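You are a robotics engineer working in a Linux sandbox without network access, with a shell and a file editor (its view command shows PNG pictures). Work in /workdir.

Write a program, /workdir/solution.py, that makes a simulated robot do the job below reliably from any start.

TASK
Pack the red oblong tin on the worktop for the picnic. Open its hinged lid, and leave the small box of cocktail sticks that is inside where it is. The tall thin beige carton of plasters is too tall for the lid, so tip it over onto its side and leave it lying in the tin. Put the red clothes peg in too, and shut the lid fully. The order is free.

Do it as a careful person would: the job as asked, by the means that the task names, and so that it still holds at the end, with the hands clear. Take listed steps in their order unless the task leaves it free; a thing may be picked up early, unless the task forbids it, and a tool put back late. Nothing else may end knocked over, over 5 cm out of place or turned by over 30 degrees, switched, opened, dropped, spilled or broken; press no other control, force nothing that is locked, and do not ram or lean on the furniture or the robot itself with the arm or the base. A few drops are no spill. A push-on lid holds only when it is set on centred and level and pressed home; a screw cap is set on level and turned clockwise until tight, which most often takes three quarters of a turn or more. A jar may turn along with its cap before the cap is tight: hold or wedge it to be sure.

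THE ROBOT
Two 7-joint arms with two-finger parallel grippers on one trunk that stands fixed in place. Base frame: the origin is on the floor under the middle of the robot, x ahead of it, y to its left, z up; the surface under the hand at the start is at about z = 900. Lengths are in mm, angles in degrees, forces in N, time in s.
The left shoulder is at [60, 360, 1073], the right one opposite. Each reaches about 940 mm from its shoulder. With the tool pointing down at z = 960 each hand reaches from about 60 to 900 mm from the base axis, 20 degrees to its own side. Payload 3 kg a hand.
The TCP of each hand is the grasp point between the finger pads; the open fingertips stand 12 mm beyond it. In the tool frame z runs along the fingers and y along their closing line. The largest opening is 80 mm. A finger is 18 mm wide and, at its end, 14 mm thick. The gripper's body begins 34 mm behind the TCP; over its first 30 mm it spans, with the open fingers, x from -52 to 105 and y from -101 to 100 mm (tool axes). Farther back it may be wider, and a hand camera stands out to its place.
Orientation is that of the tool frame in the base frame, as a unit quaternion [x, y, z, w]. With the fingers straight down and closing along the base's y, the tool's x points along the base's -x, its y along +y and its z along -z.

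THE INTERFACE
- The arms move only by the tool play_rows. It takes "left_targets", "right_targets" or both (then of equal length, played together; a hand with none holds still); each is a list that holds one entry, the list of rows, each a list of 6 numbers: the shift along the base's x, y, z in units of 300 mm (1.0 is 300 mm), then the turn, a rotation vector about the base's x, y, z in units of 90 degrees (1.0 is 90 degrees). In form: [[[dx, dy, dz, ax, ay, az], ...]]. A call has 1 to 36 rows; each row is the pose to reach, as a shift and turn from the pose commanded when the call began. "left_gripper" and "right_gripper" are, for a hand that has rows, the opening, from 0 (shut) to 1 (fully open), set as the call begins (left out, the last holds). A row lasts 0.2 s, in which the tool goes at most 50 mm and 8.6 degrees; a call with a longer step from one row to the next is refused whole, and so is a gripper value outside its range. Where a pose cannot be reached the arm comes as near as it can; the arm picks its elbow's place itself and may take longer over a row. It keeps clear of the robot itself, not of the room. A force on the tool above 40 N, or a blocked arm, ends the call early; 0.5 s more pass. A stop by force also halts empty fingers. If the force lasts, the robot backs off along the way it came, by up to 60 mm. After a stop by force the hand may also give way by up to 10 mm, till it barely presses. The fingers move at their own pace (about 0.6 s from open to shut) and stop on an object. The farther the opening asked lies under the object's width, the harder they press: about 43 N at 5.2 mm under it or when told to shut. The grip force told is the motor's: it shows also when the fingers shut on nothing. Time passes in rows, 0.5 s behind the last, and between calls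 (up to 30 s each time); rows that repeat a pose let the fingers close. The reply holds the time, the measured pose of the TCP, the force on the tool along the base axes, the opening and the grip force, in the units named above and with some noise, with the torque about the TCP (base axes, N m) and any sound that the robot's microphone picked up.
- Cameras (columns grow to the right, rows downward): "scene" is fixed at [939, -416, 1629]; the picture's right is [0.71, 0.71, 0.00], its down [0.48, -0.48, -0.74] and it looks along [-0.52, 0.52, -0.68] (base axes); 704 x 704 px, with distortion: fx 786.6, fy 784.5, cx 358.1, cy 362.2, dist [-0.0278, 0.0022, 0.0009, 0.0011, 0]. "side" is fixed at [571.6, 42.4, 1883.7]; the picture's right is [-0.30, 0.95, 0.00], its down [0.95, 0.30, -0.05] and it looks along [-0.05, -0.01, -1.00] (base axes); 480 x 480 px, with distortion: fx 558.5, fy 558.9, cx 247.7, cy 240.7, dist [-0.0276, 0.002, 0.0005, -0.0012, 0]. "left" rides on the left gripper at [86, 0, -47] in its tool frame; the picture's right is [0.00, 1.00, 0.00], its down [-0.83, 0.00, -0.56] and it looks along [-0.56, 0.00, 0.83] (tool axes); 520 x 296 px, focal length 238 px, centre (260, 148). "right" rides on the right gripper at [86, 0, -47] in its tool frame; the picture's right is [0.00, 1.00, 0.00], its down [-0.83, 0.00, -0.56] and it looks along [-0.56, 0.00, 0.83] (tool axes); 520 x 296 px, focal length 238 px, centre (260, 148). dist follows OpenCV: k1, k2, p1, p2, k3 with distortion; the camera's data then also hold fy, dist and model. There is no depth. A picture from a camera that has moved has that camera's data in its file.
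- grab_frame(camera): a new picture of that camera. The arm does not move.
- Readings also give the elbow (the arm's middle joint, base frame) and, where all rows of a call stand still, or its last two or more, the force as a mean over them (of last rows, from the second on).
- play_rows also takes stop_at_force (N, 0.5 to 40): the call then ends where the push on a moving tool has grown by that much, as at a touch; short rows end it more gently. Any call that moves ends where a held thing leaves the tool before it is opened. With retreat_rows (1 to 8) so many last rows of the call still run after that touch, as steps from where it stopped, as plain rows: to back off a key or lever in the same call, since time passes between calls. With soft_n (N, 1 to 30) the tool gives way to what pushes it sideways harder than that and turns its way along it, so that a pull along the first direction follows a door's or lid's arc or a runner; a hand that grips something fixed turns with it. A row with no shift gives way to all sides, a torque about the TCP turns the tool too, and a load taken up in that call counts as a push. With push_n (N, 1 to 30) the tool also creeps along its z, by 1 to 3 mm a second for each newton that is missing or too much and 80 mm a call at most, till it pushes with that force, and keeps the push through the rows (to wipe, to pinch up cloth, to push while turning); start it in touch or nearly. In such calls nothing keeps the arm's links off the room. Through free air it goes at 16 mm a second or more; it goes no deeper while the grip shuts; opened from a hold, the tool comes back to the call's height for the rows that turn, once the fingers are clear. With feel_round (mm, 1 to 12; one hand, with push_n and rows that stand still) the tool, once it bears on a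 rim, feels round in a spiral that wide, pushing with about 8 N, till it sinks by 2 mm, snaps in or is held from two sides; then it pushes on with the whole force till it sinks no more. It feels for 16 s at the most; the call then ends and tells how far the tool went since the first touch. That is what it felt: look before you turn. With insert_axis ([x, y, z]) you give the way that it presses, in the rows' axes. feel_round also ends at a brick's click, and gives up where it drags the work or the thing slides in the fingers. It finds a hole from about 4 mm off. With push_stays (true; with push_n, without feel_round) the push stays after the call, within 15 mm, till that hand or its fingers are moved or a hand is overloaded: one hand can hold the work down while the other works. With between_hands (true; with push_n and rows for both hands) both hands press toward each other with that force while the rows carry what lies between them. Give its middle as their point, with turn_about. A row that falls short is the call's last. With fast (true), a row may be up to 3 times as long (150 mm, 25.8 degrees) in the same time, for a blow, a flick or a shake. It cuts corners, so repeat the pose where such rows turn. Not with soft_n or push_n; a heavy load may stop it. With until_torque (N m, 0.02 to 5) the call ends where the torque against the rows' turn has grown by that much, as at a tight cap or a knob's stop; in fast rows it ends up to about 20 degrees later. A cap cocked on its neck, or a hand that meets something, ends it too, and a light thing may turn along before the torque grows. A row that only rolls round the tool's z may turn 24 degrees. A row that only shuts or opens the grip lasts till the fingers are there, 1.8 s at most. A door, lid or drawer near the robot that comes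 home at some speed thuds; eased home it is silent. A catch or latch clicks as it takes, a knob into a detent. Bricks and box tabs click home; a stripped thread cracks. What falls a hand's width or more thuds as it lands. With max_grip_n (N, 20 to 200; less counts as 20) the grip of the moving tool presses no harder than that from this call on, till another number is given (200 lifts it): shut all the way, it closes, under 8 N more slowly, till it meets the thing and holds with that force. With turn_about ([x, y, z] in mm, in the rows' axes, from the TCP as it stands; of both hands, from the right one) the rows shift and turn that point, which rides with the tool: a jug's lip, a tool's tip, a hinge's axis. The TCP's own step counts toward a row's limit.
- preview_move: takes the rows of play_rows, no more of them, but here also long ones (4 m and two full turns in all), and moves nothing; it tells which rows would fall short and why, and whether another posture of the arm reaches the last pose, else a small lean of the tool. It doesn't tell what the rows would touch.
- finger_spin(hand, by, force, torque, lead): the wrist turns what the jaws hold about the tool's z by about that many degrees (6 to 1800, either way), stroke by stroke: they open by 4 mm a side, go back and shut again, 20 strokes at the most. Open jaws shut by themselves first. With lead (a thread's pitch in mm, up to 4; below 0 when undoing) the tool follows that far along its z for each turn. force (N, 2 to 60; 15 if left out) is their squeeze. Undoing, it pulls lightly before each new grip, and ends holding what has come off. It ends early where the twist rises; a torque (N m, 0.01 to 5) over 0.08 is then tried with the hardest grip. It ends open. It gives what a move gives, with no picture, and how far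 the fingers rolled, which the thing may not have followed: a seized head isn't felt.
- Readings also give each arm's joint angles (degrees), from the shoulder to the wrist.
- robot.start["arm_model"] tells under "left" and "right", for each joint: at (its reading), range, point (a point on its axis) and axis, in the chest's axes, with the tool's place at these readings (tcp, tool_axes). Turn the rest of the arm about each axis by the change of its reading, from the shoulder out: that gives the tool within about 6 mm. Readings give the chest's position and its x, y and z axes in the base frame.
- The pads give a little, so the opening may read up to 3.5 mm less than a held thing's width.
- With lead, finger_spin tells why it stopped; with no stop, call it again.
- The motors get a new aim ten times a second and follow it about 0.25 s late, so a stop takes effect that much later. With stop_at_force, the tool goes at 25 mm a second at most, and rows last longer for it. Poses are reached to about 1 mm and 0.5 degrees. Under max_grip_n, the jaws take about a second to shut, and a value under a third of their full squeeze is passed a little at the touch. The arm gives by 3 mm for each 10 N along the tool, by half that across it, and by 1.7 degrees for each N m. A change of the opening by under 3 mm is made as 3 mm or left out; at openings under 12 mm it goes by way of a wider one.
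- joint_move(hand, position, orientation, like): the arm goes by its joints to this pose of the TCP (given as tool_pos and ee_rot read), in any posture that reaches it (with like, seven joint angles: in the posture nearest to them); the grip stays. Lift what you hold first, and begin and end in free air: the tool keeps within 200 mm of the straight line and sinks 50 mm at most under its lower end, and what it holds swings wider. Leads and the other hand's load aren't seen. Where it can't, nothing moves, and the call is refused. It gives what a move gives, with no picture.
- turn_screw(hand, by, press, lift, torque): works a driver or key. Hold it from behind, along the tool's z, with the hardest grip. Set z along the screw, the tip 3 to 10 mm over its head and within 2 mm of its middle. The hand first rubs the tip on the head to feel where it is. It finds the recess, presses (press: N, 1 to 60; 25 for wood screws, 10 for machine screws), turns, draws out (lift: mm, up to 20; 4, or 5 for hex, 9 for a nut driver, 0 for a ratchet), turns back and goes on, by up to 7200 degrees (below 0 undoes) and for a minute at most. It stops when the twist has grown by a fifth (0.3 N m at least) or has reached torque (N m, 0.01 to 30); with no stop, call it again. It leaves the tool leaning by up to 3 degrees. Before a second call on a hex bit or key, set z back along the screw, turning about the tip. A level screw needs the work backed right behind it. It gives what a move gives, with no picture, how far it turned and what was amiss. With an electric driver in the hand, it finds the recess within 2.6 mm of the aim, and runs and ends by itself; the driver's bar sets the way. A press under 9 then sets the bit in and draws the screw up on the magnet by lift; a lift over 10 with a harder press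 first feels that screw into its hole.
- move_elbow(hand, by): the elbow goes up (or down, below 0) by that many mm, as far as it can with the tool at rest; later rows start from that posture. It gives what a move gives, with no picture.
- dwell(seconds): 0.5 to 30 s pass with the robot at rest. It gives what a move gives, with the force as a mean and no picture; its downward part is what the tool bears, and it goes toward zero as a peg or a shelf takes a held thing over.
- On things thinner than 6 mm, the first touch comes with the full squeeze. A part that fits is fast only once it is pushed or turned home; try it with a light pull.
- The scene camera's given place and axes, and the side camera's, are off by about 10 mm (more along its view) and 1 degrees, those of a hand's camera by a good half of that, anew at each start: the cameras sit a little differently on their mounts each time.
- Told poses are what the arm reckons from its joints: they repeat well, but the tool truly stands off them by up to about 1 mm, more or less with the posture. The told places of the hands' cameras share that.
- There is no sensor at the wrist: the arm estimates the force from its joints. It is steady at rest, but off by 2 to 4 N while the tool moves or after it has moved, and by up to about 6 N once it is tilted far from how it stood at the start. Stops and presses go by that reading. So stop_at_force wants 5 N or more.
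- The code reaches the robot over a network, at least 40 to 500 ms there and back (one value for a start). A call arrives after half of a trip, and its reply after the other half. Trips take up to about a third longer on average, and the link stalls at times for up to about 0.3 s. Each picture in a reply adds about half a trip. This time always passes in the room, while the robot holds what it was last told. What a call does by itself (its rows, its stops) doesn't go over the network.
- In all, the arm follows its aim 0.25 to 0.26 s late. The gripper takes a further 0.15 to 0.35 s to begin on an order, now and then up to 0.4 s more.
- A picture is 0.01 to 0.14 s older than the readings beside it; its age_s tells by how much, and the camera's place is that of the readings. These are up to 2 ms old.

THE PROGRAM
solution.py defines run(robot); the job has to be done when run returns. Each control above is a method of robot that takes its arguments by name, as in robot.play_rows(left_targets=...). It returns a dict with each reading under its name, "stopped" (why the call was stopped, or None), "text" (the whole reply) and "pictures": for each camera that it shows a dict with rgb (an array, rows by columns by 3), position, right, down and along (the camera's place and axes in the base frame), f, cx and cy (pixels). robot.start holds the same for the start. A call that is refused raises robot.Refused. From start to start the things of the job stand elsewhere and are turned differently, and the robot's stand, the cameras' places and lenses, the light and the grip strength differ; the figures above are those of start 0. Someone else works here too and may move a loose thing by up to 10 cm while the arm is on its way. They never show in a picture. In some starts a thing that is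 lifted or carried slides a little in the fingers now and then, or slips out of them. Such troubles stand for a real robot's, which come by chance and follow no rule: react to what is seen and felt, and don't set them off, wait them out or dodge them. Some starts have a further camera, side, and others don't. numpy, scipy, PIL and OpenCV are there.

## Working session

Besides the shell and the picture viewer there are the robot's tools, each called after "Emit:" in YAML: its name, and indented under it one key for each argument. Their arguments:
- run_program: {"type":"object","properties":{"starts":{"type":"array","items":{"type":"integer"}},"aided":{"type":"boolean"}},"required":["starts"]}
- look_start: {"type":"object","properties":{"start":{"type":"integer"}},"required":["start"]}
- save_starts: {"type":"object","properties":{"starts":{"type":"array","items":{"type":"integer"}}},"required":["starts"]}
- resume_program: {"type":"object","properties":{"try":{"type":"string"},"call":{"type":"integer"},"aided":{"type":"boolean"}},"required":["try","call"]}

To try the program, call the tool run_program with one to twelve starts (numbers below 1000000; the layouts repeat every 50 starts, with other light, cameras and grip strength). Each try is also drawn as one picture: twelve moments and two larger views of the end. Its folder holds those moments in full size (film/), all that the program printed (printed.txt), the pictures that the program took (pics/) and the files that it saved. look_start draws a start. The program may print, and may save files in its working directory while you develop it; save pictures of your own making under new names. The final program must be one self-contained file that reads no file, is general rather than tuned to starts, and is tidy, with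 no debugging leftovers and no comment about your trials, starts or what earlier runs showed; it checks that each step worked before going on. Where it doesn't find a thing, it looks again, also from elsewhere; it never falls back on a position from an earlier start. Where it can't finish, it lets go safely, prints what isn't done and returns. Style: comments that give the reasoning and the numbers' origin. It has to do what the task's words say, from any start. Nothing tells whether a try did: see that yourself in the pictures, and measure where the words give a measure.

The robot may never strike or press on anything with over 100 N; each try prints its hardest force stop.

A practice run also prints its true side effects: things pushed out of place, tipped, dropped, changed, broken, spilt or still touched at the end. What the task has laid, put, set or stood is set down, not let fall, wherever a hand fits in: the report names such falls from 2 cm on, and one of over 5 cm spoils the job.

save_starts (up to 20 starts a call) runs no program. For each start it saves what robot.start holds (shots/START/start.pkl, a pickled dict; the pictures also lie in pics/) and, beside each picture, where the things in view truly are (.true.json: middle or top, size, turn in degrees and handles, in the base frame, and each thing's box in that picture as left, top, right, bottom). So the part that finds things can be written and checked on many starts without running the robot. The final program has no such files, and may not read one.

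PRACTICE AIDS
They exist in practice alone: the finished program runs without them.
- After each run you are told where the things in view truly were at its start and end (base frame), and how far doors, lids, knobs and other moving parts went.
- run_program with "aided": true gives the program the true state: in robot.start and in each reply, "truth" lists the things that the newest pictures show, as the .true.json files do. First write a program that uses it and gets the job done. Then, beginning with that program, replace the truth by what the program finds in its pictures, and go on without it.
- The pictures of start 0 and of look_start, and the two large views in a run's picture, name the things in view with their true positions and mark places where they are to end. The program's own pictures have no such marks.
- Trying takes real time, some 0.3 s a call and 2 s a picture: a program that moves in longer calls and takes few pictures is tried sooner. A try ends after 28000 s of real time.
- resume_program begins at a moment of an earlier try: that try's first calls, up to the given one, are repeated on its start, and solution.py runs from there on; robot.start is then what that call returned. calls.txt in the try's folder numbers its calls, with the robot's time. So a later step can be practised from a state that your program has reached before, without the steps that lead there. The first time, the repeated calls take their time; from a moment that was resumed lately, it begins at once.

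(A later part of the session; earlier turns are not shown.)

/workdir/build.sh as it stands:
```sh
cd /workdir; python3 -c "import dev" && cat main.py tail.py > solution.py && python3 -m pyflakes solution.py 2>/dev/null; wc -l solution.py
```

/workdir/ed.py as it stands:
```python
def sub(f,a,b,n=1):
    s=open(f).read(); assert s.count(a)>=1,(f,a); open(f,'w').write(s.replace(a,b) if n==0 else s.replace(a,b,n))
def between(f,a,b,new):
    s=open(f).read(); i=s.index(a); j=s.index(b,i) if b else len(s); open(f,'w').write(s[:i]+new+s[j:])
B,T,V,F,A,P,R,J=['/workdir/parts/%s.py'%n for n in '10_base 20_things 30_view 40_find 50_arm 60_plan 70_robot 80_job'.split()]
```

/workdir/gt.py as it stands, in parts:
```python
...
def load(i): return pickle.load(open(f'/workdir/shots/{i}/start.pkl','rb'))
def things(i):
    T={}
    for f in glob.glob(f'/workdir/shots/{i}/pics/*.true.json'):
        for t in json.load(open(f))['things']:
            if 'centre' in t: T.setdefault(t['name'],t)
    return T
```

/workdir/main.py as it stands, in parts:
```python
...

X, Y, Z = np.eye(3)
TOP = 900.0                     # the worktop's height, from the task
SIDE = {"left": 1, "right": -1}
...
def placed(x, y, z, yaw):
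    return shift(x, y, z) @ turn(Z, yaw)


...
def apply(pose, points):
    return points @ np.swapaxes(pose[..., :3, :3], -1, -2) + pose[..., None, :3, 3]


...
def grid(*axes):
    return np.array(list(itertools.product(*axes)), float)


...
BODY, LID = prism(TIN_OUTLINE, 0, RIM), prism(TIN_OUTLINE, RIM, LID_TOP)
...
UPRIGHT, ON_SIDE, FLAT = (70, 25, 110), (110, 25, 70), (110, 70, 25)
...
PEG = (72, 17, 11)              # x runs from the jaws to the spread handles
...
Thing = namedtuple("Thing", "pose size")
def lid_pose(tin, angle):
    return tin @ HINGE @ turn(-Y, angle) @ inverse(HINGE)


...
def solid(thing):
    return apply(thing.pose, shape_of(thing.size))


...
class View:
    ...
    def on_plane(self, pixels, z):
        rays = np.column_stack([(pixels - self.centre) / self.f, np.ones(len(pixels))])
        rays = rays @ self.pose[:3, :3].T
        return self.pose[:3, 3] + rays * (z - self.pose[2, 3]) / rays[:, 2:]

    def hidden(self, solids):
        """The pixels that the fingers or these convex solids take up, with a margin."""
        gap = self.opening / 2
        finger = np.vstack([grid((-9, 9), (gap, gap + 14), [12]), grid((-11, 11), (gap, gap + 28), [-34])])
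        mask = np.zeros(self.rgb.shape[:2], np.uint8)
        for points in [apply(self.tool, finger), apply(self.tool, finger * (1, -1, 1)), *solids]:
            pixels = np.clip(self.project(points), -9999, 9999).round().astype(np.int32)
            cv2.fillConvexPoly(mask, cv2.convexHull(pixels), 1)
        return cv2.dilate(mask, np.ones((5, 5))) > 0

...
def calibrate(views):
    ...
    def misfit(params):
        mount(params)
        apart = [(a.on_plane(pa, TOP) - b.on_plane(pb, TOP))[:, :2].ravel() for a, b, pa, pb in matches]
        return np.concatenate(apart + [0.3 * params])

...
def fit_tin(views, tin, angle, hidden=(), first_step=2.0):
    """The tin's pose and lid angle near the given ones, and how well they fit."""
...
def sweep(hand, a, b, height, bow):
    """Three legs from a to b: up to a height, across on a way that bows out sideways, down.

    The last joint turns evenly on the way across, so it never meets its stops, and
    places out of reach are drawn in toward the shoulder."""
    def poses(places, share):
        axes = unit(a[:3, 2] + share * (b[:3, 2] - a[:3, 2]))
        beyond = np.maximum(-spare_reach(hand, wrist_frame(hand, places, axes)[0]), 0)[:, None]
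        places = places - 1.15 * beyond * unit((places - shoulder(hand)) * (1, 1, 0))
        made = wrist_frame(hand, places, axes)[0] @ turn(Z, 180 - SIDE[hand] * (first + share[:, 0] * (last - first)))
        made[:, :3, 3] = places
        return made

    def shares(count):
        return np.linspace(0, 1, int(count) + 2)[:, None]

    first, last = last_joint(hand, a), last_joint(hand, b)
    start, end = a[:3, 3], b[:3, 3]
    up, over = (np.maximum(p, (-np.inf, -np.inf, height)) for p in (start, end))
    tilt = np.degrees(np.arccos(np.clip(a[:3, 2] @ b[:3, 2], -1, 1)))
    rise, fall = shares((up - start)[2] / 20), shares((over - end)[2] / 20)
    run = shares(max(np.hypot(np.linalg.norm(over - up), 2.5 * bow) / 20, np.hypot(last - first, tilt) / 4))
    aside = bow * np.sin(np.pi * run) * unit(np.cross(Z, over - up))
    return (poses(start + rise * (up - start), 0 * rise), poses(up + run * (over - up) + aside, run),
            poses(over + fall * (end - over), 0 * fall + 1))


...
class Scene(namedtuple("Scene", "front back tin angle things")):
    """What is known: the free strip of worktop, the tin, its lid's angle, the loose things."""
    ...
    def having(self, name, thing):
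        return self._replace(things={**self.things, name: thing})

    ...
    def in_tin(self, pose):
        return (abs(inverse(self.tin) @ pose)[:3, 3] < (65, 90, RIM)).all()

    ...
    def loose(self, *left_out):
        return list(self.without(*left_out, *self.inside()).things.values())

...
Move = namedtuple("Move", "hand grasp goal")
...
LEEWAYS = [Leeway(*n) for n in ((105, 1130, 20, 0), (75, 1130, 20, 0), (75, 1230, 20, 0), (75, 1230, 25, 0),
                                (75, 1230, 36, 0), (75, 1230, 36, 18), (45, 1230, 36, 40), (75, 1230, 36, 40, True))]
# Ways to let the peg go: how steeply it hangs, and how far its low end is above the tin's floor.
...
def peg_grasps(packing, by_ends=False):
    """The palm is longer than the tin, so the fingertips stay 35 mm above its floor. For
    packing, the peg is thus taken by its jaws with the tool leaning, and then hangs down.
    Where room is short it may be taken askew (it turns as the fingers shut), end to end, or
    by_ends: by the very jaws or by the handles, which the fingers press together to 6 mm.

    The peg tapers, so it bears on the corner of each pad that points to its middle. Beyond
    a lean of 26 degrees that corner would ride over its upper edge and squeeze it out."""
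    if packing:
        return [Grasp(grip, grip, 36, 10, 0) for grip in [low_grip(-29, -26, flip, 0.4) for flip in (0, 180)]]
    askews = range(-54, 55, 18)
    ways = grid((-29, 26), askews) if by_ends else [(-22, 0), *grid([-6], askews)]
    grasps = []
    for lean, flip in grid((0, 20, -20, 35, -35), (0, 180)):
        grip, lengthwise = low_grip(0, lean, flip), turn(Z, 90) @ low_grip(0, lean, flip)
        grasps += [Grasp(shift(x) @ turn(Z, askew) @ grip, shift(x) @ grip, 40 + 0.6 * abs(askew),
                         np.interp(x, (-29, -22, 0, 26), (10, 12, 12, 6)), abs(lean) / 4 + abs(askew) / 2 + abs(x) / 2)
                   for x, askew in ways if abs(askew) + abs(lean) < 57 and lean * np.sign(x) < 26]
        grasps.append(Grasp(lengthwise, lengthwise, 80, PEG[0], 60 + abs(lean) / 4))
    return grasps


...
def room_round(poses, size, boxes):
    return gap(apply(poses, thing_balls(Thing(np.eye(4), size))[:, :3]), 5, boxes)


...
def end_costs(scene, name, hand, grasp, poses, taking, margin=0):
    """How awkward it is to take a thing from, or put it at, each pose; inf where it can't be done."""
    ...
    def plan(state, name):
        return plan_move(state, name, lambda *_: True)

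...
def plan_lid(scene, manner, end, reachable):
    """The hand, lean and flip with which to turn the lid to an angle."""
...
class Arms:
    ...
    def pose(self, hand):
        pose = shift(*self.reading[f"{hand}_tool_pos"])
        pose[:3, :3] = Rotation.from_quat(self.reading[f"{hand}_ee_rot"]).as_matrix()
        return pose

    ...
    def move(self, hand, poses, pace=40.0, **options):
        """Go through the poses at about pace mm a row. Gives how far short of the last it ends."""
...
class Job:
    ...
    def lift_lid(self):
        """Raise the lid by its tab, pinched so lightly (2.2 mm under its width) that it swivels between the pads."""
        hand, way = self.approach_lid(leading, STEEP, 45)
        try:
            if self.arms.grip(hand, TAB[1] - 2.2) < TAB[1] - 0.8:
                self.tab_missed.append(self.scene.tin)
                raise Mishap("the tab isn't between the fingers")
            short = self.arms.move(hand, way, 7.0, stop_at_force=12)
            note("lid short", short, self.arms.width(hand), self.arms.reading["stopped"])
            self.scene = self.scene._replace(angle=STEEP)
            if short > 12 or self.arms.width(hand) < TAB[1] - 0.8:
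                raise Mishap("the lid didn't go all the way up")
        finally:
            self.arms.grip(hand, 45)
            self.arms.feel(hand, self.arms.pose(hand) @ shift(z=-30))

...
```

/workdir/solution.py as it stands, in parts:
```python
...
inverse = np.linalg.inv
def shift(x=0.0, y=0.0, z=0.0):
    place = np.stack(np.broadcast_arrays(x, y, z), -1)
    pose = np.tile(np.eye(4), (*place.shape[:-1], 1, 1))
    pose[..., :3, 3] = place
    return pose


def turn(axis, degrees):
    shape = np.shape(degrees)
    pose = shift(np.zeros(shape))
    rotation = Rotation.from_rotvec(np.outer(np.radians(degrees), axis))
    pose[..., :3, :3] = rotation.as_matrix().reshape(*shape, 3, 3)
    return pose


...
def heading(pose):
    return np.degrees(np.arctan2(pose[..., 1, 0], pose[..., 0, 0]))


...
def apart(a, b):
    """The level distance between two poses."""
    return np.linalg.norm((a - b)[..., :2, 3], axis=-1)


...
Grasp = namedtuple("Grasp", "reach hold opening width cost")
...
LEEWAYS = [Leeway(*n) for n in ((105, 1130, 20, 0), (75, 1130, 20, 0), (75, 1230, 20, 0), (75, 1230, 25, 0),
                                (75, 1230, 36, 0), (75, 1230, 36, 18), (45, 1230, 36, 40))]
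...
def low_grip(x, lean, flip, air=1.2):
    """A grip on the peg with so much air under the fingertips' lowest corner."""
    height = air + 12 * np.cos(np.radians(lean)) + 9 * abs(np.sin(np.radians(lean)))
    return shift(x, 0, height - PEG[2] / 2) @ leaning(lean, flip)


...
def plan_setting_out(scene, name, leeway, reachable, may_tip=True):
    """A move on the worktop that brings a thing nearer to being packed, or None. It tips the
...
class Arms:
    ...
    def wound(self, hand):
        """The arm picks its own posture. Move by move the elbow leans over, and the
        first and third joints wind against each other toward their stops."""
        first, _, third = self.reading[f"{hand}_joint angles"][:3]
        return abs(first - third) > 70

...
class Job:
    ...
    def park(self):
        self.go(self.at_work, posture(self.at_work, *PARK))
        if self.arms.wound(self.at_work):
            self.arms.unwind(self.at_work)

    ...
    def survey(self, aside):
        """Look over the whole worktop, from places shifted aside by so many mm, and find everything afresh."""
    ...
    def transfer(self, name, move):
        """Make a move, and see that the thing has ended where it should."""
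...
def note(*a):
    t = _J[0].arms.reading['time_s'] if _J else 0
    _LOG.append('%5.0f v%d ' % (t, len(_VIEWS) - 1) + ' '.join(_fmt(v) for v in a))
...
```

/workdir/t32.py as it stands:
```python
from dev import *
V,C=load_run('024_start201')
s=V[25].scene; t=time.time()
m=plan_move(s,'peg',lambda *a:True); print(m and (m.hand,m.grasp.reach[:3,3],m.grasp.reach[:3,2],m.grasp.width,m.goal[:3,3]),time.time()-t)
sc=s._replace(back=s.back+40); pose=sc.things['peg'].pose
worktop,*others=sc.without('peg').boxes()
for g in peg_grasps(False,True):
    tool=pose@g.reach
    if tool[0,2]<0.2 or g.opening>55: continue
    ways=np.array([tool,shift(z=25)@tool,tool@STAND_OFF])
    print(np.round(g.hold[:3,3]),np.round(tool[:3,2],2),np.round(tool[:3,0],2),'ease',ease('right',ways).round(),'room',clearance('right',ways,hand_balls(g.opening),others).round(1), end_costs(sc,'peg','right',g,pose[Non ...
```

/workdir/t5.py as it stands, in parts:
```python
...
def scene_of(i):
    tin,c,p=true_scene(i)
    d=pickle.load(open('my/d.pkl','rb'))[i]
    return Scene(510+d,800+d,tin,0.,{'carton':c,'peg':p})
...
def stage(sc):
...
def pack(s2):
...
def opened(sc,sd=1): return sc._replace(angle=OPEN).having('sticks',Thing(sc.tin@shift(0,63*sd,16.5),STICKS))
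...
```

```bash
cd /workdir && python3 - <<'EOF'
from ed import *
sub(P,'(75, 1230, 36, 40, True))]','(75, 1230, 36, 50, True))]')
EOF
python3 t32.py | head -1
cat > tail_odd.py <<'EOF'

import random
def _odd(self):
    global peg_grasps
    real = peg_grasps
    self.survey(0)
    rng = random.Random(int(self.scene.tin[0, 3] * 10))
    done = 0
    for _ in range(60):
        x = rng.choice([-29, 26, 26, 'len'])
        if x == 'len':
            lean = rng.choice([35, -35]); askew = 0
            gs = [Grasp(p, p, 80, 72, 0) for f in (0, 180) for p in [turn(Z, 90) @ low_grip(0, lean, f)]]
        else:
            lean = rng.choice([0, 20, -20, 35 if x < 0 else -35]); askew = rng.choice(range(-54, 55, 18))
            if abs(askew) + abs(lean) >= 57: continue
            gs = [Grasp(shift(x) @ turn(Z, askew) @ low_grip(0, lean, f), shift(x) @ low_grip(0, lean, f), 40 + 0.6 * abs(askew), 10 if x < 0 else 6, 0) for f in (0, 180)]
        peg_grasps = lambda packing, by_ends=False: real(True) if packing else gs
        m = plan_setting_out(self.scene, 'peg', LEEWAYS[1], self.reachable)
        peg_grasps = real
        if not m: continue
        note('ODD', x, lean, askew)
        try:
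            self.transfer('peg', m); note('ODD ok', apart(self.scene.things['peg'].pose, m.goal), heading(inverse(m.goal) @ self.scene.things['peg'].pose))
        except Mishap as e:
            note('ODD MISHAP', e); self.survey(0)
        if self.arms.wound(self.at_work): self.park()
        done += 1
        if done == 8: return
Job.work = _odd
EOF
sh build.sh && cat tail_odd.py >> solution.py
```

```text
('right', array([-29.  ,   0.  ,  10.05]), array([ 0.34,  0.  , -0.94]), np.float64(10.0), array([ 722. , -160. ,  905.5])) 2.870084047317505
1509 solution.py
```

Emit:
run_program:
  starts: [12,14,20,21]
  aided: true

```text
start 12: the program ran to its end; ended at 525 s after 219 calls; force stops 0; side effects: none; picture: runs/025_start12/film.png
truly, at the start (base frame, mm): crackers tin lid middle [575.0, 58.0, 985.0], turned to -0.0 degrees (shut 0.0, open 105.0); fabric plasters box middle [677.0, 399.0, 955.0], turned -92.0 degrees; clothes peg middle [581.0, -122.0, 905.0], turned 142.0 degrees; crackers tin middle [576.0, 58.0, 940.0], turned -86.0 degrees; clothes peg jaw middle [587.0, -115.0, 905.0], turned to -0.0 degrees (shut 0.0, open 17.0)
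truly, at the end (base frame, mm): crackers tin lid middle [575.0, 58.0, 985.0], turned to -0.0 degrees (shut 0.0, open 105.0); fabric plasters box middle [677.0, 399.0, 955.0], turned -92.0 degrees; clothes peg middle [648.0, -106.0, 905.0], turned 81.0 degrees; crackers tin middle [576.0, 58.0, 940.0], turned -86.0 degrees
truly, parts that move: crackers tin lid turns from 0 (shut) to 105 (open) degrees: -0 at the start, -0 to -0 on the way, -0 at the end; clothes peg jaw turns from 0 (shut) to 17 (open) degrees: -0 at the start, -0 to 17 on the way, -0 at the end; linen top drawer slides from 0 (shut) to 380 (open) mm: 0 at the start, 0 to 0 on the way, 0 at the end; coffee mill drawer slides from 0 (shut) to 75 (open) mm: -0 at the start, -0 to -0 on the way, -0 at the end; egg boiler switch turns from 0 (shut) to 30 (open) degrees: -0 at the start, -0 to -0 on the way, -0 at the end; tub drawer slides from 0 (shut) to 380 (open) mm: 0 at the start, 0 to 0 on the way, 0 at the end; linen second drawer slides from 0 (shut) to 380 (open) mm: 0 at the start, 0 to 0 on the way, 0 at the end

start 14: the program ran to its end; ended at 627 s after 250 calls; force stops 0; side effects: none; picture: runs/025_start14/film.png
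truly, at the start (base frame, mm): crackers tin lid middle [628.0, 34.0, 985.0], turned to -0.0 degrees (shut 0.0, open 105.0); fabric plasters box middle [741.0, 413.0, 955.0], turned 124.0 degrees; clothes peg middle [695.0, -216.0, 905.0], turned 55.0 degrees; crackers tin middle [627.0, 34.0, 940.0], turned 126.0 degrees; clothes peg jaw middle [702.0, -222.0, 905.0], turned to -0.0 degrees (shut 0.0, open 17.0)
truly, at the end (base frame, mm): crackers tin lid middle [628.0, 34.0, 985.0], turned to -0.0 degrees (shut 0.0, open 105.0); fabric plasters box middle [741.0, 413.0, 955.0], turned 124.0 degrees; clothes peg middle [760.0, -127.0, 905.0], turned 113.0 degrees; crackers tin middle [627.0, 34.0, 940.0], turned 126.0 degrees
truly, parts that move: crackers tin lid turns from 0 (shut) to 105 (open) degrees: -0 at the start, -0 to -0 on the way, -0 at the end; clothes peg jaw turns from 0 (shut) to 17 (open) degrees: -0 at the start, -0 to 17 on the way, -0 at the end; coffee mill drawer slides from 0 (shut) to 75 (open) mm: -0 at the start, -0 to -0 on the way, -0 at the end; coffee mill crank turns from 0 (shut) to 360 (open) degrees: 0 at the start, 0 to 0 on the way, 0 at the end; citrus press lever turns from -75 (shut) to 0 (open) degrees: -75 at the start, -75 to -75 on the way, -75 at the end

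start 20: the program ran to its end; ended at 382 s after 116 calls; force stops 0; side effects: none; picture: runs/025_start20/film.png
truly, at the start (base frame, mm): crackers tin lid middle [664.0, 69.0, 985.0], turned to -0.0 degrees (shut 0.0, open 105.0); fabric plasters box middle [586.0, 464.0, 955.0], turned 68.0 degrees; clothes peg middle [669.0, -458.0, 905.0], turned 44.0 degrees; crackers tin middle [663.0, 69.0, 940.0], turned 72.0 degrees; milk jug middle [840.0, 252.0, 955.0], turned 130.0 degrees
truly, at the end (base frame, mm): crackers tin lid middle [664.0, 69.0, 985.0], turned to -0.0 degrees (shut 0.0, open 105.0); fabric plasters box middle [586.0, 464.0, 955.0], turned 68.0 degrees; clothes peg middle [731.0, -527.0, 905.0], turned 87.0 degrees; crackers tin middle [663.0, 69.0, 940.0], turned 72.0 degrees
truly, parts that move: crackers tin lid turns from 0 (shut) to 105 (open) degrees: -0 at the start, -0 to -0 on the way, -0 at the end; clothes peg jaw turns from 0 (shut) to 17 (open) degrees: -0 at the start, -0 to 17 on the way, -0 at the end; coffee mill crank turns from 0 (shut) to 360 (open) degrees: 0 at the start, 0 to 0 on the way, 0 at the end; coffee mill drawer slides from 0 (shut) to 75 (open) mm: -0 at the start, -0 to -0 on the way, -0 at the end; egg boiler switch turns from 0 (shut) to 30 (open) degrees: -0 at the start, -0 to -0 on the way, -0 at the end; tub drawer slides from 0 (shut) to 380 (open) mm: 0 at the start, 0 to 0 on the way, 0 at the end; linen top drawer slides from 0 (shut) to 380 (open) mm: 0 at the start, 0 to 0 on the way, 0 at the end; milk frother button slides from 0 (shut) to 3 (open) mm: -0 at the start, -0 to -0 on the way, -0 at the end

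start 21: the program ran to its end; ended at 756 s after 265 calls; force stops 0; side effects: none; picture: runs/025_start21/film.png
truly, at the start (base frame, mm): crackers tin lid middle [576.0, 46.0, 985.0], turned to -0.0 degrees (shut 0.0, open 105.0); fabric plasters box middle [553.0, 234.0, 955.0], turned 30.0 degrees; clothes peg middle [557.0, -464.0, 905.0], turned -146.0 degrees; crackers tin middle [577.0, 46.0, 940.0], turned -83.0 degrees; milk jug middle [840.0, 202.0, 955.0], turned 130.0 degrees; yellow mug middle [826.0, 408.0, 948.0], turned 150.0 degrees
truly, at the end (base frame, mm): crackers tin lid middle [576.0, 47.0, 985.0], turned to -0.0 degrees (shut 0.0, open 105.0); fabric plasters box middle [553.0, 234.0, 955.0], turned 30.0 degrees; clothes peg middle [634.0, -124.0, 905.0], turned 120.0 degrees; crackers tin middle [577.0, 47.0, 940.0], turned -83.0 degrees
truly, parts that move: crackers tin lid turns from 0 (shut) to 105 (open) degrees: -0 at the start, -0 to -0 on the way, -0 at the end; clothes peg jaw turns from 0 (shut) to 17 (open) degrees: -0 at the start, -0 to 17 on the way, -0 at the end; coffee mill crank turns from 0 (shut) to 360 (open) degrees: 0 at the start, 0 to 0 on the way, 0 at the end; egg boiler switch turns from 0 (shut) to 30 (open) degrees: -0 at the start, -0 to -0 on the way, -0 at the end; tub drawer slides from 0 (shut) to 380 (open) mm: 0 at the start, 0 to 0 on the way, 0 at the end; linen top drawer slides from 0 (shut) to 380 (open) mm: 0 at the start, 0 to 0 on the way, 0 at the end; linen second drawer slides from 0 (shut) to 380 (open) mm: 0 at the start, 0 to 0 on the way, 0 at the end
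```

```bash
cd /workdir && sh build.sh; for r in runs/025_*; do echo $r; grep -E "ODD|width|heard|put short" $r/log.txt | cut -c11- | tr '\n' ' ' | sed 's/ODD ok/-> ok/g; s/ODD MISHAP/-> MISHAP/g; s/ODD/\n/g; s/width//g' | cut -c1-200; echo; done
```

```text
1509 solution.py
runs/025_start12
DD -29 -20 -36 idth 8.90 10  8.90 10  8.90 10 put short 1.24 STOP -> ok 7.94 5.19 
 26 -35 -18  8.20 6  8.20 6  8.20 6 put short 0.96 None -> ok 3.35 0.40 
 -29 20 -36  7.60 10  7.60 10  7.60 10 put short 0.79 None -> ok 6.02 5.59 
 -29 0 18  8.90 10  8.90 10  8.90 10 put short 1.26 None -> ok 2.51 2.40 
 26 0 18  8.70 6 -> MISHAP the peg isn't in the fingers as it should be 
 -29 -20 18  10.30 10  10.30 10  10.10 10 put short 0.71 None -> ok 5.46 -0.40 
 -29 0 -36  7.40 10 -> MISHAP the peg isn't in the fingers as it should be 
 26 -20 0  8.70 6 -> MISHAP the peg isn't in the fingers as it should be 

runs/025_start14
DD 26 0 36 idth 0.00 6 DD MISHAP the peg isn't in the fingers as it should be 
 26 0 0  9.00 6 -> MISHAP the peg isn't in the fingers as it should be 
 26 -35 -18  8.30 6  8.30 6  8.30 6 put short 1.41 STOP -> ok 1.77 -0.40 
 26 -20 0  8.60 6 -> MISHAP the peg isn't in the fingers as it should be 
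 26 -35 -18  8.60 6 -> MISHAP the peg isn't in the fingers as it should be 
 26 -20 36  6.40 6  6.40 6  6.40 6 put short 0.83 None -> ok 7.65 -1.20 
 -29 -20 18  10.20 10  10.20 10  10.20 10 put short 1.51 None -> ok 2.75 -1.60 
 26 0 54  0.00 6 -> MISHAP the peg isn't in the fingers as it should be 

runs/025_start20

 26 -35 0  8.80 6 -> MISHAP the peg isn't in the fingers as it should be 
 26 20 -18 -> MISHAP the peg isn't where it was 

runs/025_start21
DD -29 20 36 idth 6.50 10 DD MISHAP the peg isn't in the fingers as it should be 
 -29 20 -18  8.20 10  8.20 10 -> MISHAP the right hand met something or lost what it held 
 -29 0 -36  7.40 10 -> MISHAP the peg isn't in the fingers as it should be 
 -29 0 0  10.40 10  10.40 10  10.40 10 put short 0.73 None -> ok 1.25 -0.40 
 26 0 -18  9.30 6 -> MISHAP the peg isn't in the fingers as it should be 
 26 -35 0  8.90 6 -> MISHAP the peg isn't in the fingers as it should be 
 26 -35 0  11.00 6 -> MISHAP the peg isn't in the fingers as it should be 
 -29 0 -18  10.30 10  10.30 10  10.30 10 put short 1.12 None -> ok 2.06 7.59 
```

```bash
cd /workdir && python3 - <<'EOF'
from ed import *
sub(P,'''    by_ends: by the very jaws or by the handles, which the fingers press together to 6 mm.''','''    by_ends: by the very jaws or by the handles, which press together. Both are 8.5 mm thick.''')
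sub(P,'''    askews = range(-54, 55, 18)
    ways = grid((-29, 26), askews) if by_ends else [(-22, 0), *grid([-6], askews)]
''','''    ways = grid((-29, 26), range(-36, 37, 18)) if by_ends else [(-22, 0), *grid([-6], range(-54, 55, 18))]
''')
sub(P,'''                         np.interp(x, (-29, -22, 0, 26), (10, 12, 12, 6)), abs(lean) / 4 + abs(askew) / 2 + abs(x) / 2)''',
'''                         8.5 if by_ends else 12, abs(lean) / 4 + abs(askew) / 2 + abs(x) / 2)''')
EOF
sh build.sh; cat > t34.py <<'EOF'
from t5 import *
D=pickle.load(open('my/d.pkl','rb'))
print(sorted(set(np.round(list(D.values()) if isinstance(D,dict) else D))))
R=[]
for i in range(40):
    sc=scene_of(i); c,p=sc.things['carton'],sc.things['peg']; d=sc.front-510
    body=[(sc.tin@shift(z=40),(130,180,80))]
    R.append([sc.tin[0,3]-d,sc.tin[1,3],c.pose[0,3]-d,c.pose[1,3],p.pose[0,3]-d,p.pose[1,3],room_round(c.pose[None],UPRIGHT,body)[0],room_round(p.pose[None],PEG,body)[0],
              apply(sc.tin,BODY)[:,0].min()-sc.front, sc.back-apply(sc.tin,BODY)[:,0].max(), sc.back-apply(lid_pose(sc.tin,105),LID)[:,0].max(), solid(c)[:,0].min()-sc.front,sc.back-solid(c)[:,0].max(),solid(p)[:,0].min()-sc.front,sc.back-solid(p)[:,0].max()])
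R=np.array(R)
for n,c in zip('tx ty cx cy px py cgap pgap tfront tback lidback cfront cback pfront pback'.split(),R.T): print(n,np.sort(c).round()[[0,1,2,10,20,30,-3,-2,-1]])
print(np.sort([heading(scene_of(i).tin) for i in range(40)]).round())
EOF
python3 t34.py
```

```text
1508 solution.py
[np.int64(0), np.int64(50)]
tx [562. 565. 566. 595. 626. 653. 676. 682. 703.]
ty [-261. -197. -178.  -89.  -14.   58.  104.  128.  175.]
cx [526. 527. 529. 586. 642. 691. 720. 728. 734.]
cy [130. 132. 148. 229. 309. 381. 457. 464. 474.]
px [530. 546. 555. 602. 649. 723. 737. 741. 757.]
py [-471. -466. -461. -362. -254. -169. -117. -114.  -74.]
cgap [ 22.  43.  45. 124. 203. 284. 429. 434. 523.]
pgap [ 19.  26.  33.  63. 100. 246. 388. 395. 434.]
tfront [-35. -28. -23.  -0.  22.  54.  84.  94. 124.]
tback [ 24.  27.  28.  62.  81. 128. 156. 168. 169.]
lidback [-14.  -6.  18.  61.  97. 174. 227. 258. 294.]
cfront [-21. -10.  -3.  44. 102. 151. 191. 195. 206.]
cback [ 48.  49.  52.  86. 139. 195. 238. 250. 253.]
pfront [  2.   6.  10.  57. 112. 189. 204. 215. 224.]
pback [ 22.  25.  28.  62. 135. 186. 235. 238. 261.]
[-180. -176. -175. -173. -171. -164. -161. -146. -131. -125. -122. -122. -122. -101.  -96.  -91.  -88.  -86.  -85.  -84.  -55.  -18.  -11.   -6.   -2.    7.   15.   19.   22.   36.   47.   52.   67.
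   77.   82.  127.  132.  145.  172.  172.]
```

```bash
cd /workdir && cat > t35.py <<'EOF'
from t5 import *
def synth(seed):
    rng=np.random.default_rng(seed); U=rng.uniform; d=rng.choice([0,50])
    while True:
        tin=placed(U(560,705)+d,np.clip(rng.normal(-15,105),-265,180),TOP,U(-180,180))
        if 800+d-apply(tin,BODY)[:,0].max()>22 and 800+d-apply(lid_pose(tin,105),LID)[:,0].max()>-15 and tin[0,3]<712: break
    body=[(tin@shift(z=40),(130,180,80)),(lid_pose(tin,105)@shift(z=84),(130,180,9))]
    while True:
        c=Thing(placed(U(525,735)+d,U(130,475),955,U(-180,180)),UPRIGHT)
        if room_round(c.pose[None],UPRIGHT,body)[0]>20 and 800+d-solid(c)[:,0].max()>45: break
    while True:
        p=Thing(placed(U(530,757)+d,U(-472,-70),905.5,U(-180,180)),PEG)
        if room_round(p.pose[None],PEG,body)[0]>19 and 800+d-solid(p)[:,0].max()>20: break
    return Scene(510+d,800+d,tin,0.,{'carton':c,'peg':p})
if __name__=='__main__':
  for i in map(int,sys.argv[1:]):
    sc=synth(i); t0=time.time(); out='%d d%d (%.0f %.0f %.0f)'%(i,sc.front-510,*sc.tin[:2,3],heading(sc.tin))
    sc,o=stage(sc); out+=o
    for mn,a,e in ((leading,0,68),(pushing,68,104),(shutting,105,0)):
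        try: out+=' %.1s%d/%d'%plan_lid(sc._replace(angle=a),mn,e,ok)
        except GiveUp: out+=' LIDFAILS'
    out+=' |'+pack(opened(sc,1))
    print(out,'%.0fs'%(time.time()-t0),flush=True)
EOF
python3 -c "
import pickle; D=pickle.load(open('my/d.pkl','rb')); print(D)"
export OMP_NUM_THREADS=1; python3 -c "import dev"; (nohup python3 t35.py $(seq 0 2 159) > my/y0.txt 2>&1 &) ; sleep 3; (nohup python3 t35.py $(seq 1 2 159) > my/y1.txt 2>&1 &) ; sleep 570; cat my/y0.txt my/y1.txt | wc -l
```

```text
{0: 0, 1: 0, 2: 0, 3: 50, 4: 0, 5: 0, 6: 50, 7: 50, 8: 0, 9: 0, 10: 0, 11: 0, 12: 0, 13: 0, 14: 50, 15: 0, 16: 50, 17: 50, 18: 0, 19: 50, 20: 0, 21: 0, 22: 0, 23: 0, 24: 50, 25: 0, 26: 0, 27: 0, 28: 0, 29: 0, 30: 0, 31: 0, 32: 0, 33: 0, 34: 0, 35: 0, 36: 0, 37: 0, 38: 50, 39: 0}
26
```

```bash
cd /workdir && sleep 575; sort -n my/y0.txt my/y1.txt | cut -c1-150
```

```text
             ~~~~^^^^^^^^
             ~~~~^^^^^^^^
          ^^^^^^^^^^^
          ^^^^^^^^^^^
         ~~~~~^^^^
         ~~~~~^^^^
    for k,(_,hi,_,dp) in [(0,LEEWAYS[0]),(1,LEEWAYS[2]),(2,LEEWAYS[-2]),(3,LEEWAYS[-1])]:
    for k,(_,hi,_,dp) in [(0,LEEWAYS[0]),(1,LEEWAYS[2]),(2,LEEWAYS[-2]),(3,LEEWAYS[-1])]:
    k=lev(sc,n,m); k='' if k==0 else '!%s'%k
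    k=lev(sc,n,m); k='' if k==0 else '!%s'%k
    out+=' '+desc(sc,n,m); sc=after(sc,n,m); break
    out+=' '+desc(sc,n,m); sc=after(sc,n,m); break
    sc,o=stage(sc); out+=o
    sc,o=stage(sc); out+=o
  File "/workdir/t35.py", line 18, in <module>
  File "/workdir/t35.py", line 18, in <module>
  File "/workdir/t5.py", line 13, in desc
  File "/workdir/t5.py", line 13, in desc
  File "/workdir/t5.py", line 29, in stage
  File "/workdir/t5.py", line 29, in stage
  File "/workdir/t5.py", line 8, in lev
  File "/workdir/t5.py", line 8, in lev
Traceback (most recent call last):
Traceback (most recent call last):
ValueError: too many values to unpack (expected 4)
ValueError: too many values to unpack (expected 4)
```

```bash
cd /workdir && sed -i 's/for k,(_,hi,_,dp) in \[(0,LEEWAYS\[0\]),(1,LEEWAYS\[2\]),(2,LEEWAYS\[-2\]),(3,LEEWAYS\[-1\])\]/for k,(_,hi,_,dp,_) in [(0,LEEWAYS[0]),(1,LEEWAYS[2]),(2,LEEWAYS[-3]),(3,LEEWAYS[-2]),(4,LEEWAYS[-1])]/' t5.py; export OMP_NUM_THREADS=1; (nohup python3 t35.py $(seq 0 2 159) > my/y0.txt 2>&1 &) ; sleep 3; (nohup python3 t35.py $(seq 1 2 159) > my/y1.txt 2>&1 &) ; sleep 60; cat my/y0.txt my/y1.txt
```

```text
0 d50 (649 52 -174) cl10 pr17 l0/0 l10/0 l20/0 | Pr19@18 Cl0d22@-36 12s
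```

```bash
cd /workdir && python3 - <<'EOF'
from ed import *
sub(J,'''        short = self.arms.move(hand, way, 7.0, stop_at_force=12)
        note("push short", short, self.arms.reading["stopped"])
''','''        self.arms.move(hand, way, 7.0, stop_at_force=12)
        note("push", self.arms.reading["stopped"])
''')
EOF
cat > final.sh <<'EOF'
cd /workdir; cat parts/*.py | grep -v -E '^\s*note\(|# dev$' > my/final.py; python3 - <<'PY'
s=open('/workdir/my/final.py').read().rstrip()+'\n'
open('/workdir/my/final.py','w').write(s)
compile(s,'f','exec')
print(len(s.splitlines()),'lines; longest',max(map(len,s.splitlines())),'; over 120:',sum(len(l)>120 for l in s.splitlines()))
PY
python3 -m pyflakes my/final.py; grep -n "note\b\|truth" my/final.py
EOF
sh final.sh; awk 'length>120{print FILENAME":"FNR": "length}' parts/*.py | wc -l; python3 -m pyflakes --version; sleep 500; sort -n my/y0.txt my/y1.txt | cut -c1-150
```

```text
1446 lines; longest 127 ; over 120: 9
9
0 d50 (649 52 -174) cl10 pr17 l0/0 l10/0 l20/0 | Pr19@18 Cl0d22@-36 12s
1 d0 (605 32 118) cr0 l-10/180 r-10/0 r-10/0 | Pr19@18!1 Cl0d22@-36 161s
2 d50 (653 -58 -147) cl0 pr3 r0/180 r10/180 l40/0 | Pr19@18 Cl0d22@-24 53s
3 d50 (644 29 30) cr5 pr8 l-10/0 l-10/0 l-10/0 | Pr19@18 Cl5d19@-36 12s
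4 d50 (684 160 -151) cl5 pr11 l-10/0 l10/0 l10/0 | Pl19@18 Cl0d22@-36 12s
5 d50 (618 -3 -33) cl10 pr21!3 pr26 r-10/0 l0/0 l0/0 | Pr19@18 Cl5d19@-36 14s
6 d0 (610 -265 -45) cl10 pr69 r0/0 r-10/0 r0/0 | Pr19@18 Cr5d19@-36 23s
7 d50 (654 -119 -178) cl10 pr3 r-10/0 r10/0 r10/0 | Pr19@18 Cl0d22@-36 14s
8 d50 (664 85 -8) cl10 pl26 l0/0 l-10/0 l0/0 | Pl19@18 Cl5d19@-36 11s
9 d0 (602 -189 100) cl10 pr11 r0/0 r-10/0 r0/0 | Pr19@18 Cr0d19@-36 14s
10 d50 (640 -97 -126) cr10 pr16 r-10/180 r10/180 r10/180 | Pl19@18!1 Cr0d22@-36 271s
11 d0 (632 114 -170) cl10 pl3 l-10/0 l0/0 l10/0 | Pl19@18 Cl0d19@-36 9s
12 d50 (661 -142 61) cl0 pr17e75 r0/0 r-10/0 r0/0 | Pl21@0 Cl5d19@24 15s
13 d50 (621 25 41) cl0 pr21 l-10/0 l-10/180 l-10/180 | Pr19@18 Cl0d15@-24 10s
14 d0 (612 -180 130) cr5 pr30!2 pr17 r-10/0 r-10/0 r-10/0 | Pr19@18 Cr0d22@-36 24s
15 d50 (693 -70 79) cl10 pr26!2 pl12 r-10/0 r-10/0 r-10/0 | Pl19@27 Cl5d19@-0 13s
16 d50 (672 94 -55) cl5 pr11 l0/0 l-10/0 l0/0 | Pr19@-9 Cr0d22@-36 23s
17 d50 (633 -72 -47) cl10 pr30 l-10/0 l-10/0 r-10/180 | Pr19@18 Cr5d15@-36 12s
18 d50 (694 154 -136) cl10 pl17 l-10/0 l10/0 l10/0 | Pl19@18 Cl0d22@-36 16s
19 d50 (655 -167 101) cl10 pr12!2 pr21 r0/0 r-10/0 r0/0 | Pr19@18 Cr0d22@-36 23s
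20 d50 (677 132 8) cl5 pr11 l0/0 l-10/0 l0/0 | Pl19@18 Cl5d19@-36 12s
21 d0 (648 -203 -148) cl10 pr69 r-10/180 r0/180 r10/180 | Pr19@18 Cr0d22@-36 12s
22 d50 (639 -152 55) cl5 pr8 r0/0 r-10/0 r0/0 | Pl19@27 Cr23d19@-36 11s
23 d0 (653 -21 -139) cl0 pl17 l0/0 l20/0 l30/0 | Pl19@18 Cl0d22@-36 20s
24 d0 (619 -137 2) cl10 pr17 r0/0 r0/0 l-10/0 | Pr19@18 Cr5d19@-36 14s
25 d50 (610 -71 -48) cl10 pr65 l-10/0 l-10/0 l0/0 | Pr19@18 Cl5d19@-36 10s
26 d50 (644 106 77) cl10 pr3 l-10/180 l-10/180 l-10/180 | Pl19@18 Cl0d19@-36 9s
27 d0 (606 86 -64) cr0 l0/0 l-10/0 l0/0 | Pr19@18 Cl23d19@-24 10s
28 d50 (617 82 135) cl5 pl3 l-10/180 l0/180 l10/180 | Pl19@18 Cl0d22@-36 37s
29 d50 (683 -32 -85) cr0 r0/180 l-20/0 l-10/0 | Pr19@18 Cr0d22@-36 15s
30 d0 (622 -117 33) cl0 pr8 r0/0 r0/0 r0/0 | Pr19@18 Cl0d19@-12 14s
31 d50 (620 49 -10) cl0 l0/0 l0/0 l0/0 | Pr19@18 Cl5d19@-36 10s
32 d50 (693 -18 -64) cl10 pr69 r0/180 l-20/0 l-10/0 | Pr19@18 Cr0d22@-36 17s
33 d50 (692 47 -88) cr5 pr3 l-10/0 l-10/0 l-10/0 | Pr19@9 Cr0d22@-36 22s
35 d0 (626 106 161) cl0 pr3 l-10/180 l0/180 l10/0 | Pl19@18 Cl0d22@-36 10s
37 d0 (656 -153 73) cl10 pr3 r0/0 r-10/0 r0/0 | Pl19@27 Cr23d19@0 8s
39 d50 (688 4 -70) cl5 pr30 l-10/0 l-10/0 l-10/0 | Pr19@18 Cr0d22@-36 12s
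41 d50 (697 -158 44) cl10 pr65 r0/0 r-10/0 r0/0 | Pr23@27 Cr23d15@-24 37s
43 d50 (616 -76 122) cr0 pr8 r-10/0 r-10/0 r-10/0 | Pl19@18 Cl0d19@-36 25s
python3.13: No module named pyflakes
python3.13: No module named pyflakes
```

```bash
cd /workdir && cat > lint.py <<'EOF'
import ast,sys,re,builtins
src=open(sys.argv[1]).read(); tree=ast.parse(src)
loads=[n.id for n in ast.walk(tree) if isinstance(n,ast.Name) and isinstance(n.ctx,ast.Load)]+[n.attr for n in ast.walk(tree) if isinstance(n,ast.Attribute) and isinstance(n.ctx,ast.Load)]
glob=set()
for n in tree.body:
    names=[]
    if isinstance(n,(ast.FunctionDef,ast.ClassDef)): names=[n.name]
    elif isinstance(n,ast.Assign): names=[x.id for t in n.targets for x in ast.walk(t) if isinstance(x,ast.Name) and isinstance(x.ctx,ast.Store)]
    elif isinstance(n,(ast.Import,ast.ImportFrom)): names=[(a.asname or a.name) for a in n.names]
    for x in names:
        if x in glob: print('redefined',x)
        glob.add(x)
        if x not in loads: print('unused global',x)
    if isinstance(n,ast.ClassDef):
        for m in n.body:
            if isinstance(m,ast.FunctionDef) and m.name not in loads and m.name!='__init__': print('unused method',m.name)
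for f in ast.walk(tree):
    if isinstance(f,ast.FunctionDef):
        st={n.id for n in ast.walk(f) if isinstance(n,ast.Name) and isinstance(n.ctx,ast.Store)}|{a.arg for a in f.args.args}
        ld={n.id for n in ast.walk(f) if isinstance(n,ast.Name) and isinstance(n.ctx,ast.Load)}
        for x in st-ld-{'_','self'}: print('unused local',f.name,x)
        for x in st&glob: print('shadows',f.name,x)
allst={n.id for n in ast.walk(tree) if isinstance(n,ast.Name) and isinstance(n.ctx,ast.Store)}|{n.arg for n in ast.walk(tree) if isinstance(n,ast.arg)}|{n.name for n in ast.walk(tree) if isinstance(n,(ast.FunctionDef,ast.ExceptHandler))}|glob|set(dir(builtins))
for n in ast.walk(tree):
    if isinstance(n,ast.Name) and n.id not in allst: print('undefined',n.id,n.lineno)
EOF
sed -i 's/python3 -m pyflakes my\/final.py/python3 lint.py my\/final.py/' final.sh; sh final.sh; awk 'length>120{print FILENAME":"FNR": "$0}' parts/*.py
```

```text
1446 lines; longest 127 ; over 120: 9
unused global X
shadows calibrate apart
shadows sweep run
shadows hidden gap
shadows misfit apart
parts/40_find.py:25:         score = sum(np.roll(np.sqrt(steps[axis] / seen), way * halves[1 - axis], axis) for axis in (0, 1) for way in (-1, 1))
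parts/40_find.py:63:                 visible &= [[cv2.pointPolygonTest(cover, p, True) < 0 for p in edge] for edge in places[centre].tolist()]
parts/60_plan.py:151:         costs[near] = np.where(fits, np.maximum(25 - spare[near], 0) + 2 * np.maximum(12 - rooms[:, 1:].min(1), 0), np.inf)
parts/60_plan.py:253:         nexts = [(0, Move(hand, grasp, None)) for grasp in carton_grasps(after, True) for hand in SIDE if not grasp.cost]
parts/60_plan.py:262:         onward = np.array([cost + end_costs(later, name, move.hand, move.grasp, rests, True, 6) for cost, move in nexts])
parts/60_plan.py:271:             offers.append((costs[i], Move(hand, grasp, goals[i]), Thing(rests[i], after), nexts[np.argmin(onward[:, i])][1]))
parts/60_plan.py:285:     return plan_setting_out(scene, name, leeway, reachable, False) if scene.things[name].size in (UPRIGHT, FLAT) else None
parts/60_plan.py:307:     return bool(carton and scene.in_tin(carton.goal) and plan(scene.having("carton", Thing(carton.goal, ON_SIDE)), "peg"))
parts/80_job.py:155:         tin, angle, quality = fit_tin(views, self.scene.tin, self.scene.angle, [*map(solid, self.scene.loose()), *hidden], 4.0)
```

```bash
cd /workdir && python3 - <<'EOF'
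from ed import *
sub(B,'X, Y, Z = np.eye(3)','_, Y, Z = np.eye(3)')
sub(V,'''        apart = [(a.on_plane(pa, TOP) - b.on_plane(pb, TOP))[:, :2].ravel() for a, b, pa, pb in matches]
        return np.concatenate(apart + [0.3 * params])''','''        errors = [(a.on_plane(pa, TOP) - b.on_plane(pb, TOP))[:, :2].ravel() for a, b, pa, pb in matches]
        return np.concatenate(errors + [0.3 * params])''')
sub(V,'''        gap = self.opening / 2
        finger = np.vstack([grid((-9, 9), (gap, gap + 14), [12]), grid((-11, 11), (gap, gap + 28), [-34])])''','''        half = self.opening / 2
        finger = np.vstack([grid((-9, 9), (half, half + 14), [12]), grid((-11, 11), (half, half + 28), [-34])])''')
sub(A,'''    run = shares(max(''','''    cross = shares(max(''')
sub(A,'''np.sin(np.pi * run)''','''np.sin(np.pi * cross)''')
sub(A,'''poses(up + run * (over - up) + aside, run)''','''poses(up + cross * (over - up) + aside, cross)''')
sub(F,'''        score = sum(np.roll(np.sqrt(steps[axis] / seen), way * halves[1 - axis], axis) for axis in (0, 1) for way in (-1, 1))
''','''        score = sum(np.roll(np.sqrt(steps[axis] / seen), way * halves[1 - axis], axis)
                    for axis in (0, 1) for way in (-1, 1))
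''')
sub(F,'''                visible &= [[cv2.pointPolygonTest(cover, p, True) < 0 for p in edge] for edge in places[centre].tolist()]
''','''                visible &= [[cv2.pointPolygonTest(cover, p, True) < 0 for p in edge]
                            for edge in places[centre].tolist()]
''')
sub(P,'''        costs[near] = np.where(fits, np.maximum(25 - spare[near], 0) + 2 * np.maximum(12 - rooms[:, 1:].min(1), 0), np.inf)
''','''        strain = np.maximum(25 - spare[near], 0) + 2 * np.maximum(12 - rooms[:, 1:].min(1), 0)
        costs[near] = np.where(fits, strain, np.inf)
''')
sub(P,'''        nexts = [(0, Move(hand, grasp, None)) for grasp in carton_grasps(after, True) for hand in SIDE if not grasp.cost]
''','''        nexts = [(0, Move(hand, grasp, None))
                 for grasp in carton_grasps(after, True) for hand in SIDE if not grasp.cost]
''')
sub(P,'''        onward = np.array([cost + end_costs(later, name, move.hand, move.grasp, rests, True, 6) for cost, move in nexts])
''','''        onward = np.array([cost + end_costs(later, name, move.hand, move.grasp, rests, True, 6)
                           for cost, move in nexts])
''')
sub(P,'''            offers.append((costs[i], Move(hand, grasp, goals[i]), Thing(rests[i], after), nexts[np.argmin(onward[:, i])][1]))
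''','''            _, then = nexts[np.argmin(onward[:, i])]
            offers.append((costs[i], Move(hand, grasp, goals[i]), Thing(rests[i], after), then))
''')
sub(P,'''    return plan_setting_out(scene, name, leeway, reachable, False) if scene.things[name].size in (UPRIGHT, FLAT) else None
''','''    if scene.things[name].size not in (UPRIGHT, FLAT):
        return None
    return plan_setting_out(scene, name, leeway, reachable, may_tip=False)
''')
sub(P,'''    return bool(carton and scene.in_tin(carton.goal) and plan(scene.having("carton", Thing(carton.goal, ON_SIDE)), "peg"))
''','''    if not carton or not scene.in_tin(carton.goal):
        return False
    return plan(scene.having("carton", Thing(carton.goal, ON_SIDE)), "peg") is not None
''')
sub(J,'''        tin, angle, quality = fit_tin(views, self.scene.tin, self.scene.angle, [*map(solid, self.scene.loose()), *hidden], 4.0)
''','''        hidden = [*map(solid, self.scene.loose()), *hidden]
        tin, angle, quality = fit_tin(views, self.scene.tin, self.scene.angle, hidden, 4.0)
''')
EOF
sh final.sh; grep -n "\bX\b" *.py | grep -v "^main\|^solution" | head -5; sleep 540; cat my/y0.txt my/y1.txt | wc -l
```

```text
1457 lines; longest 120 ; over 120: 0
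unused global _
unused global run
shadows match_grain _
shadows search_tops _
shadows fit_tin _
shadows last_joint _
shadows clearance _
shadows packing_goals _
shadows plan_packing _
shadows plan_setting_out _
shadows plan_lid _
shadows grip _
shadows wound _
shadows work _
t1.py:13:Y,X=np.meshgrid(np.arange(640,-640,-2.6),np.arange(1000,440,-2.6))
t1.py:16:    u,v=proj(c,np.dstack([X,Y,X*0+900]))
88
```

```bash
cd /workdir && sed -i 's/^_, Y, Z = np.eye(3)$/Y, Z = np.eye(3)[1:]/' parts/10_base.py && sh final.sh; sleep 570; cat my/y0.txt my/y1.txt | wc -l; sort -n my/y0.txt my/y1.txt | grep -E "FAIL|none|!3|!4|P.3[0-9]|[0-9]{3}s" | cut -c1-170
```

```text
1457 lines; longest 120 ; over 120: 0
unused global run
131
1 d0 (605 32 118) cr0 l-10/180 r-10/0 r-10/0 | Pr19@18!1 Cl0d22@-36 161s
5 d50 (618 -3 -33) cl10 pr21!3 pr26 r-10/0 l0/0 l0/0 | Pr19@18 Cl5d19@-36 14s
10 d50 (640 -97 -126) cr10 pr16 r-10/180 r10/180 r10/180 | Pl19@18!1 Cr0d22@-36 271s
45 d50 (687 -1 112) cl5 r-10/0 l20/180 r0/0 | Pr19@18!1 Cl0d19@-36 175s
50 d50 (644 -35 -157) cl0 pr30!3 pr26 r0/180 r10/180 l30/0 | Pr19@18 Cl0d22@-36 21s
60 d0 (564 70 177) cl10 pr30!3 l-10/0 l0/0 l0/0 | Pr19@18 Cl0d22@-36 13s
63 d0 (704 -189 2) cr0 pr3e75 r0/0 r-10/0 r0/0 | Cr23d15@0!2 Pr34@-45!2 100s
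68 d0 (636 -171 -116) cl0 cr0 pr26 r-10/180 r0/180 r0/180 | Pr19@18 Cr0d22@-36 122s
80 d50 (613 -76 34) cl0 pr30!3 pr26 l-10/0 l-10/180 l-10/180 | Pr19@18 Cl0d15@-24 16s
104 d50 (710 -80 -135) cl0 r0/180 r20/180 LIDFAILS | Pr19@18 Cl0d22@-36 12s
105 d0 (704 180 2) cl0 l0/0 l-10/0 l0/0 | Pl34@27!2 Cl23d15@-12!2 118s
107 d0 (629 -20 85) cr10 pr60!3 pl26 l0/180 r-10/0 r0/0 | Pl19@18 Cl0d19@-36 19s
108 d0 (652 180 -54) cl0 pr8 l0/0 l-10/0 l0/0 | Cl23d15@-36 Pl34@18 33s
109 d50 (697 26 -125) cl10 pr21!3 pr30 l10/0 l30/0 l30/0 | Pr19@18 Cr0d22@-36 27s
126 d0 (697 -84 172) cr0 pr12!3 r0/0 r20/0 r20/180 | Pr19@18 Cr0d19@-36 14s
```

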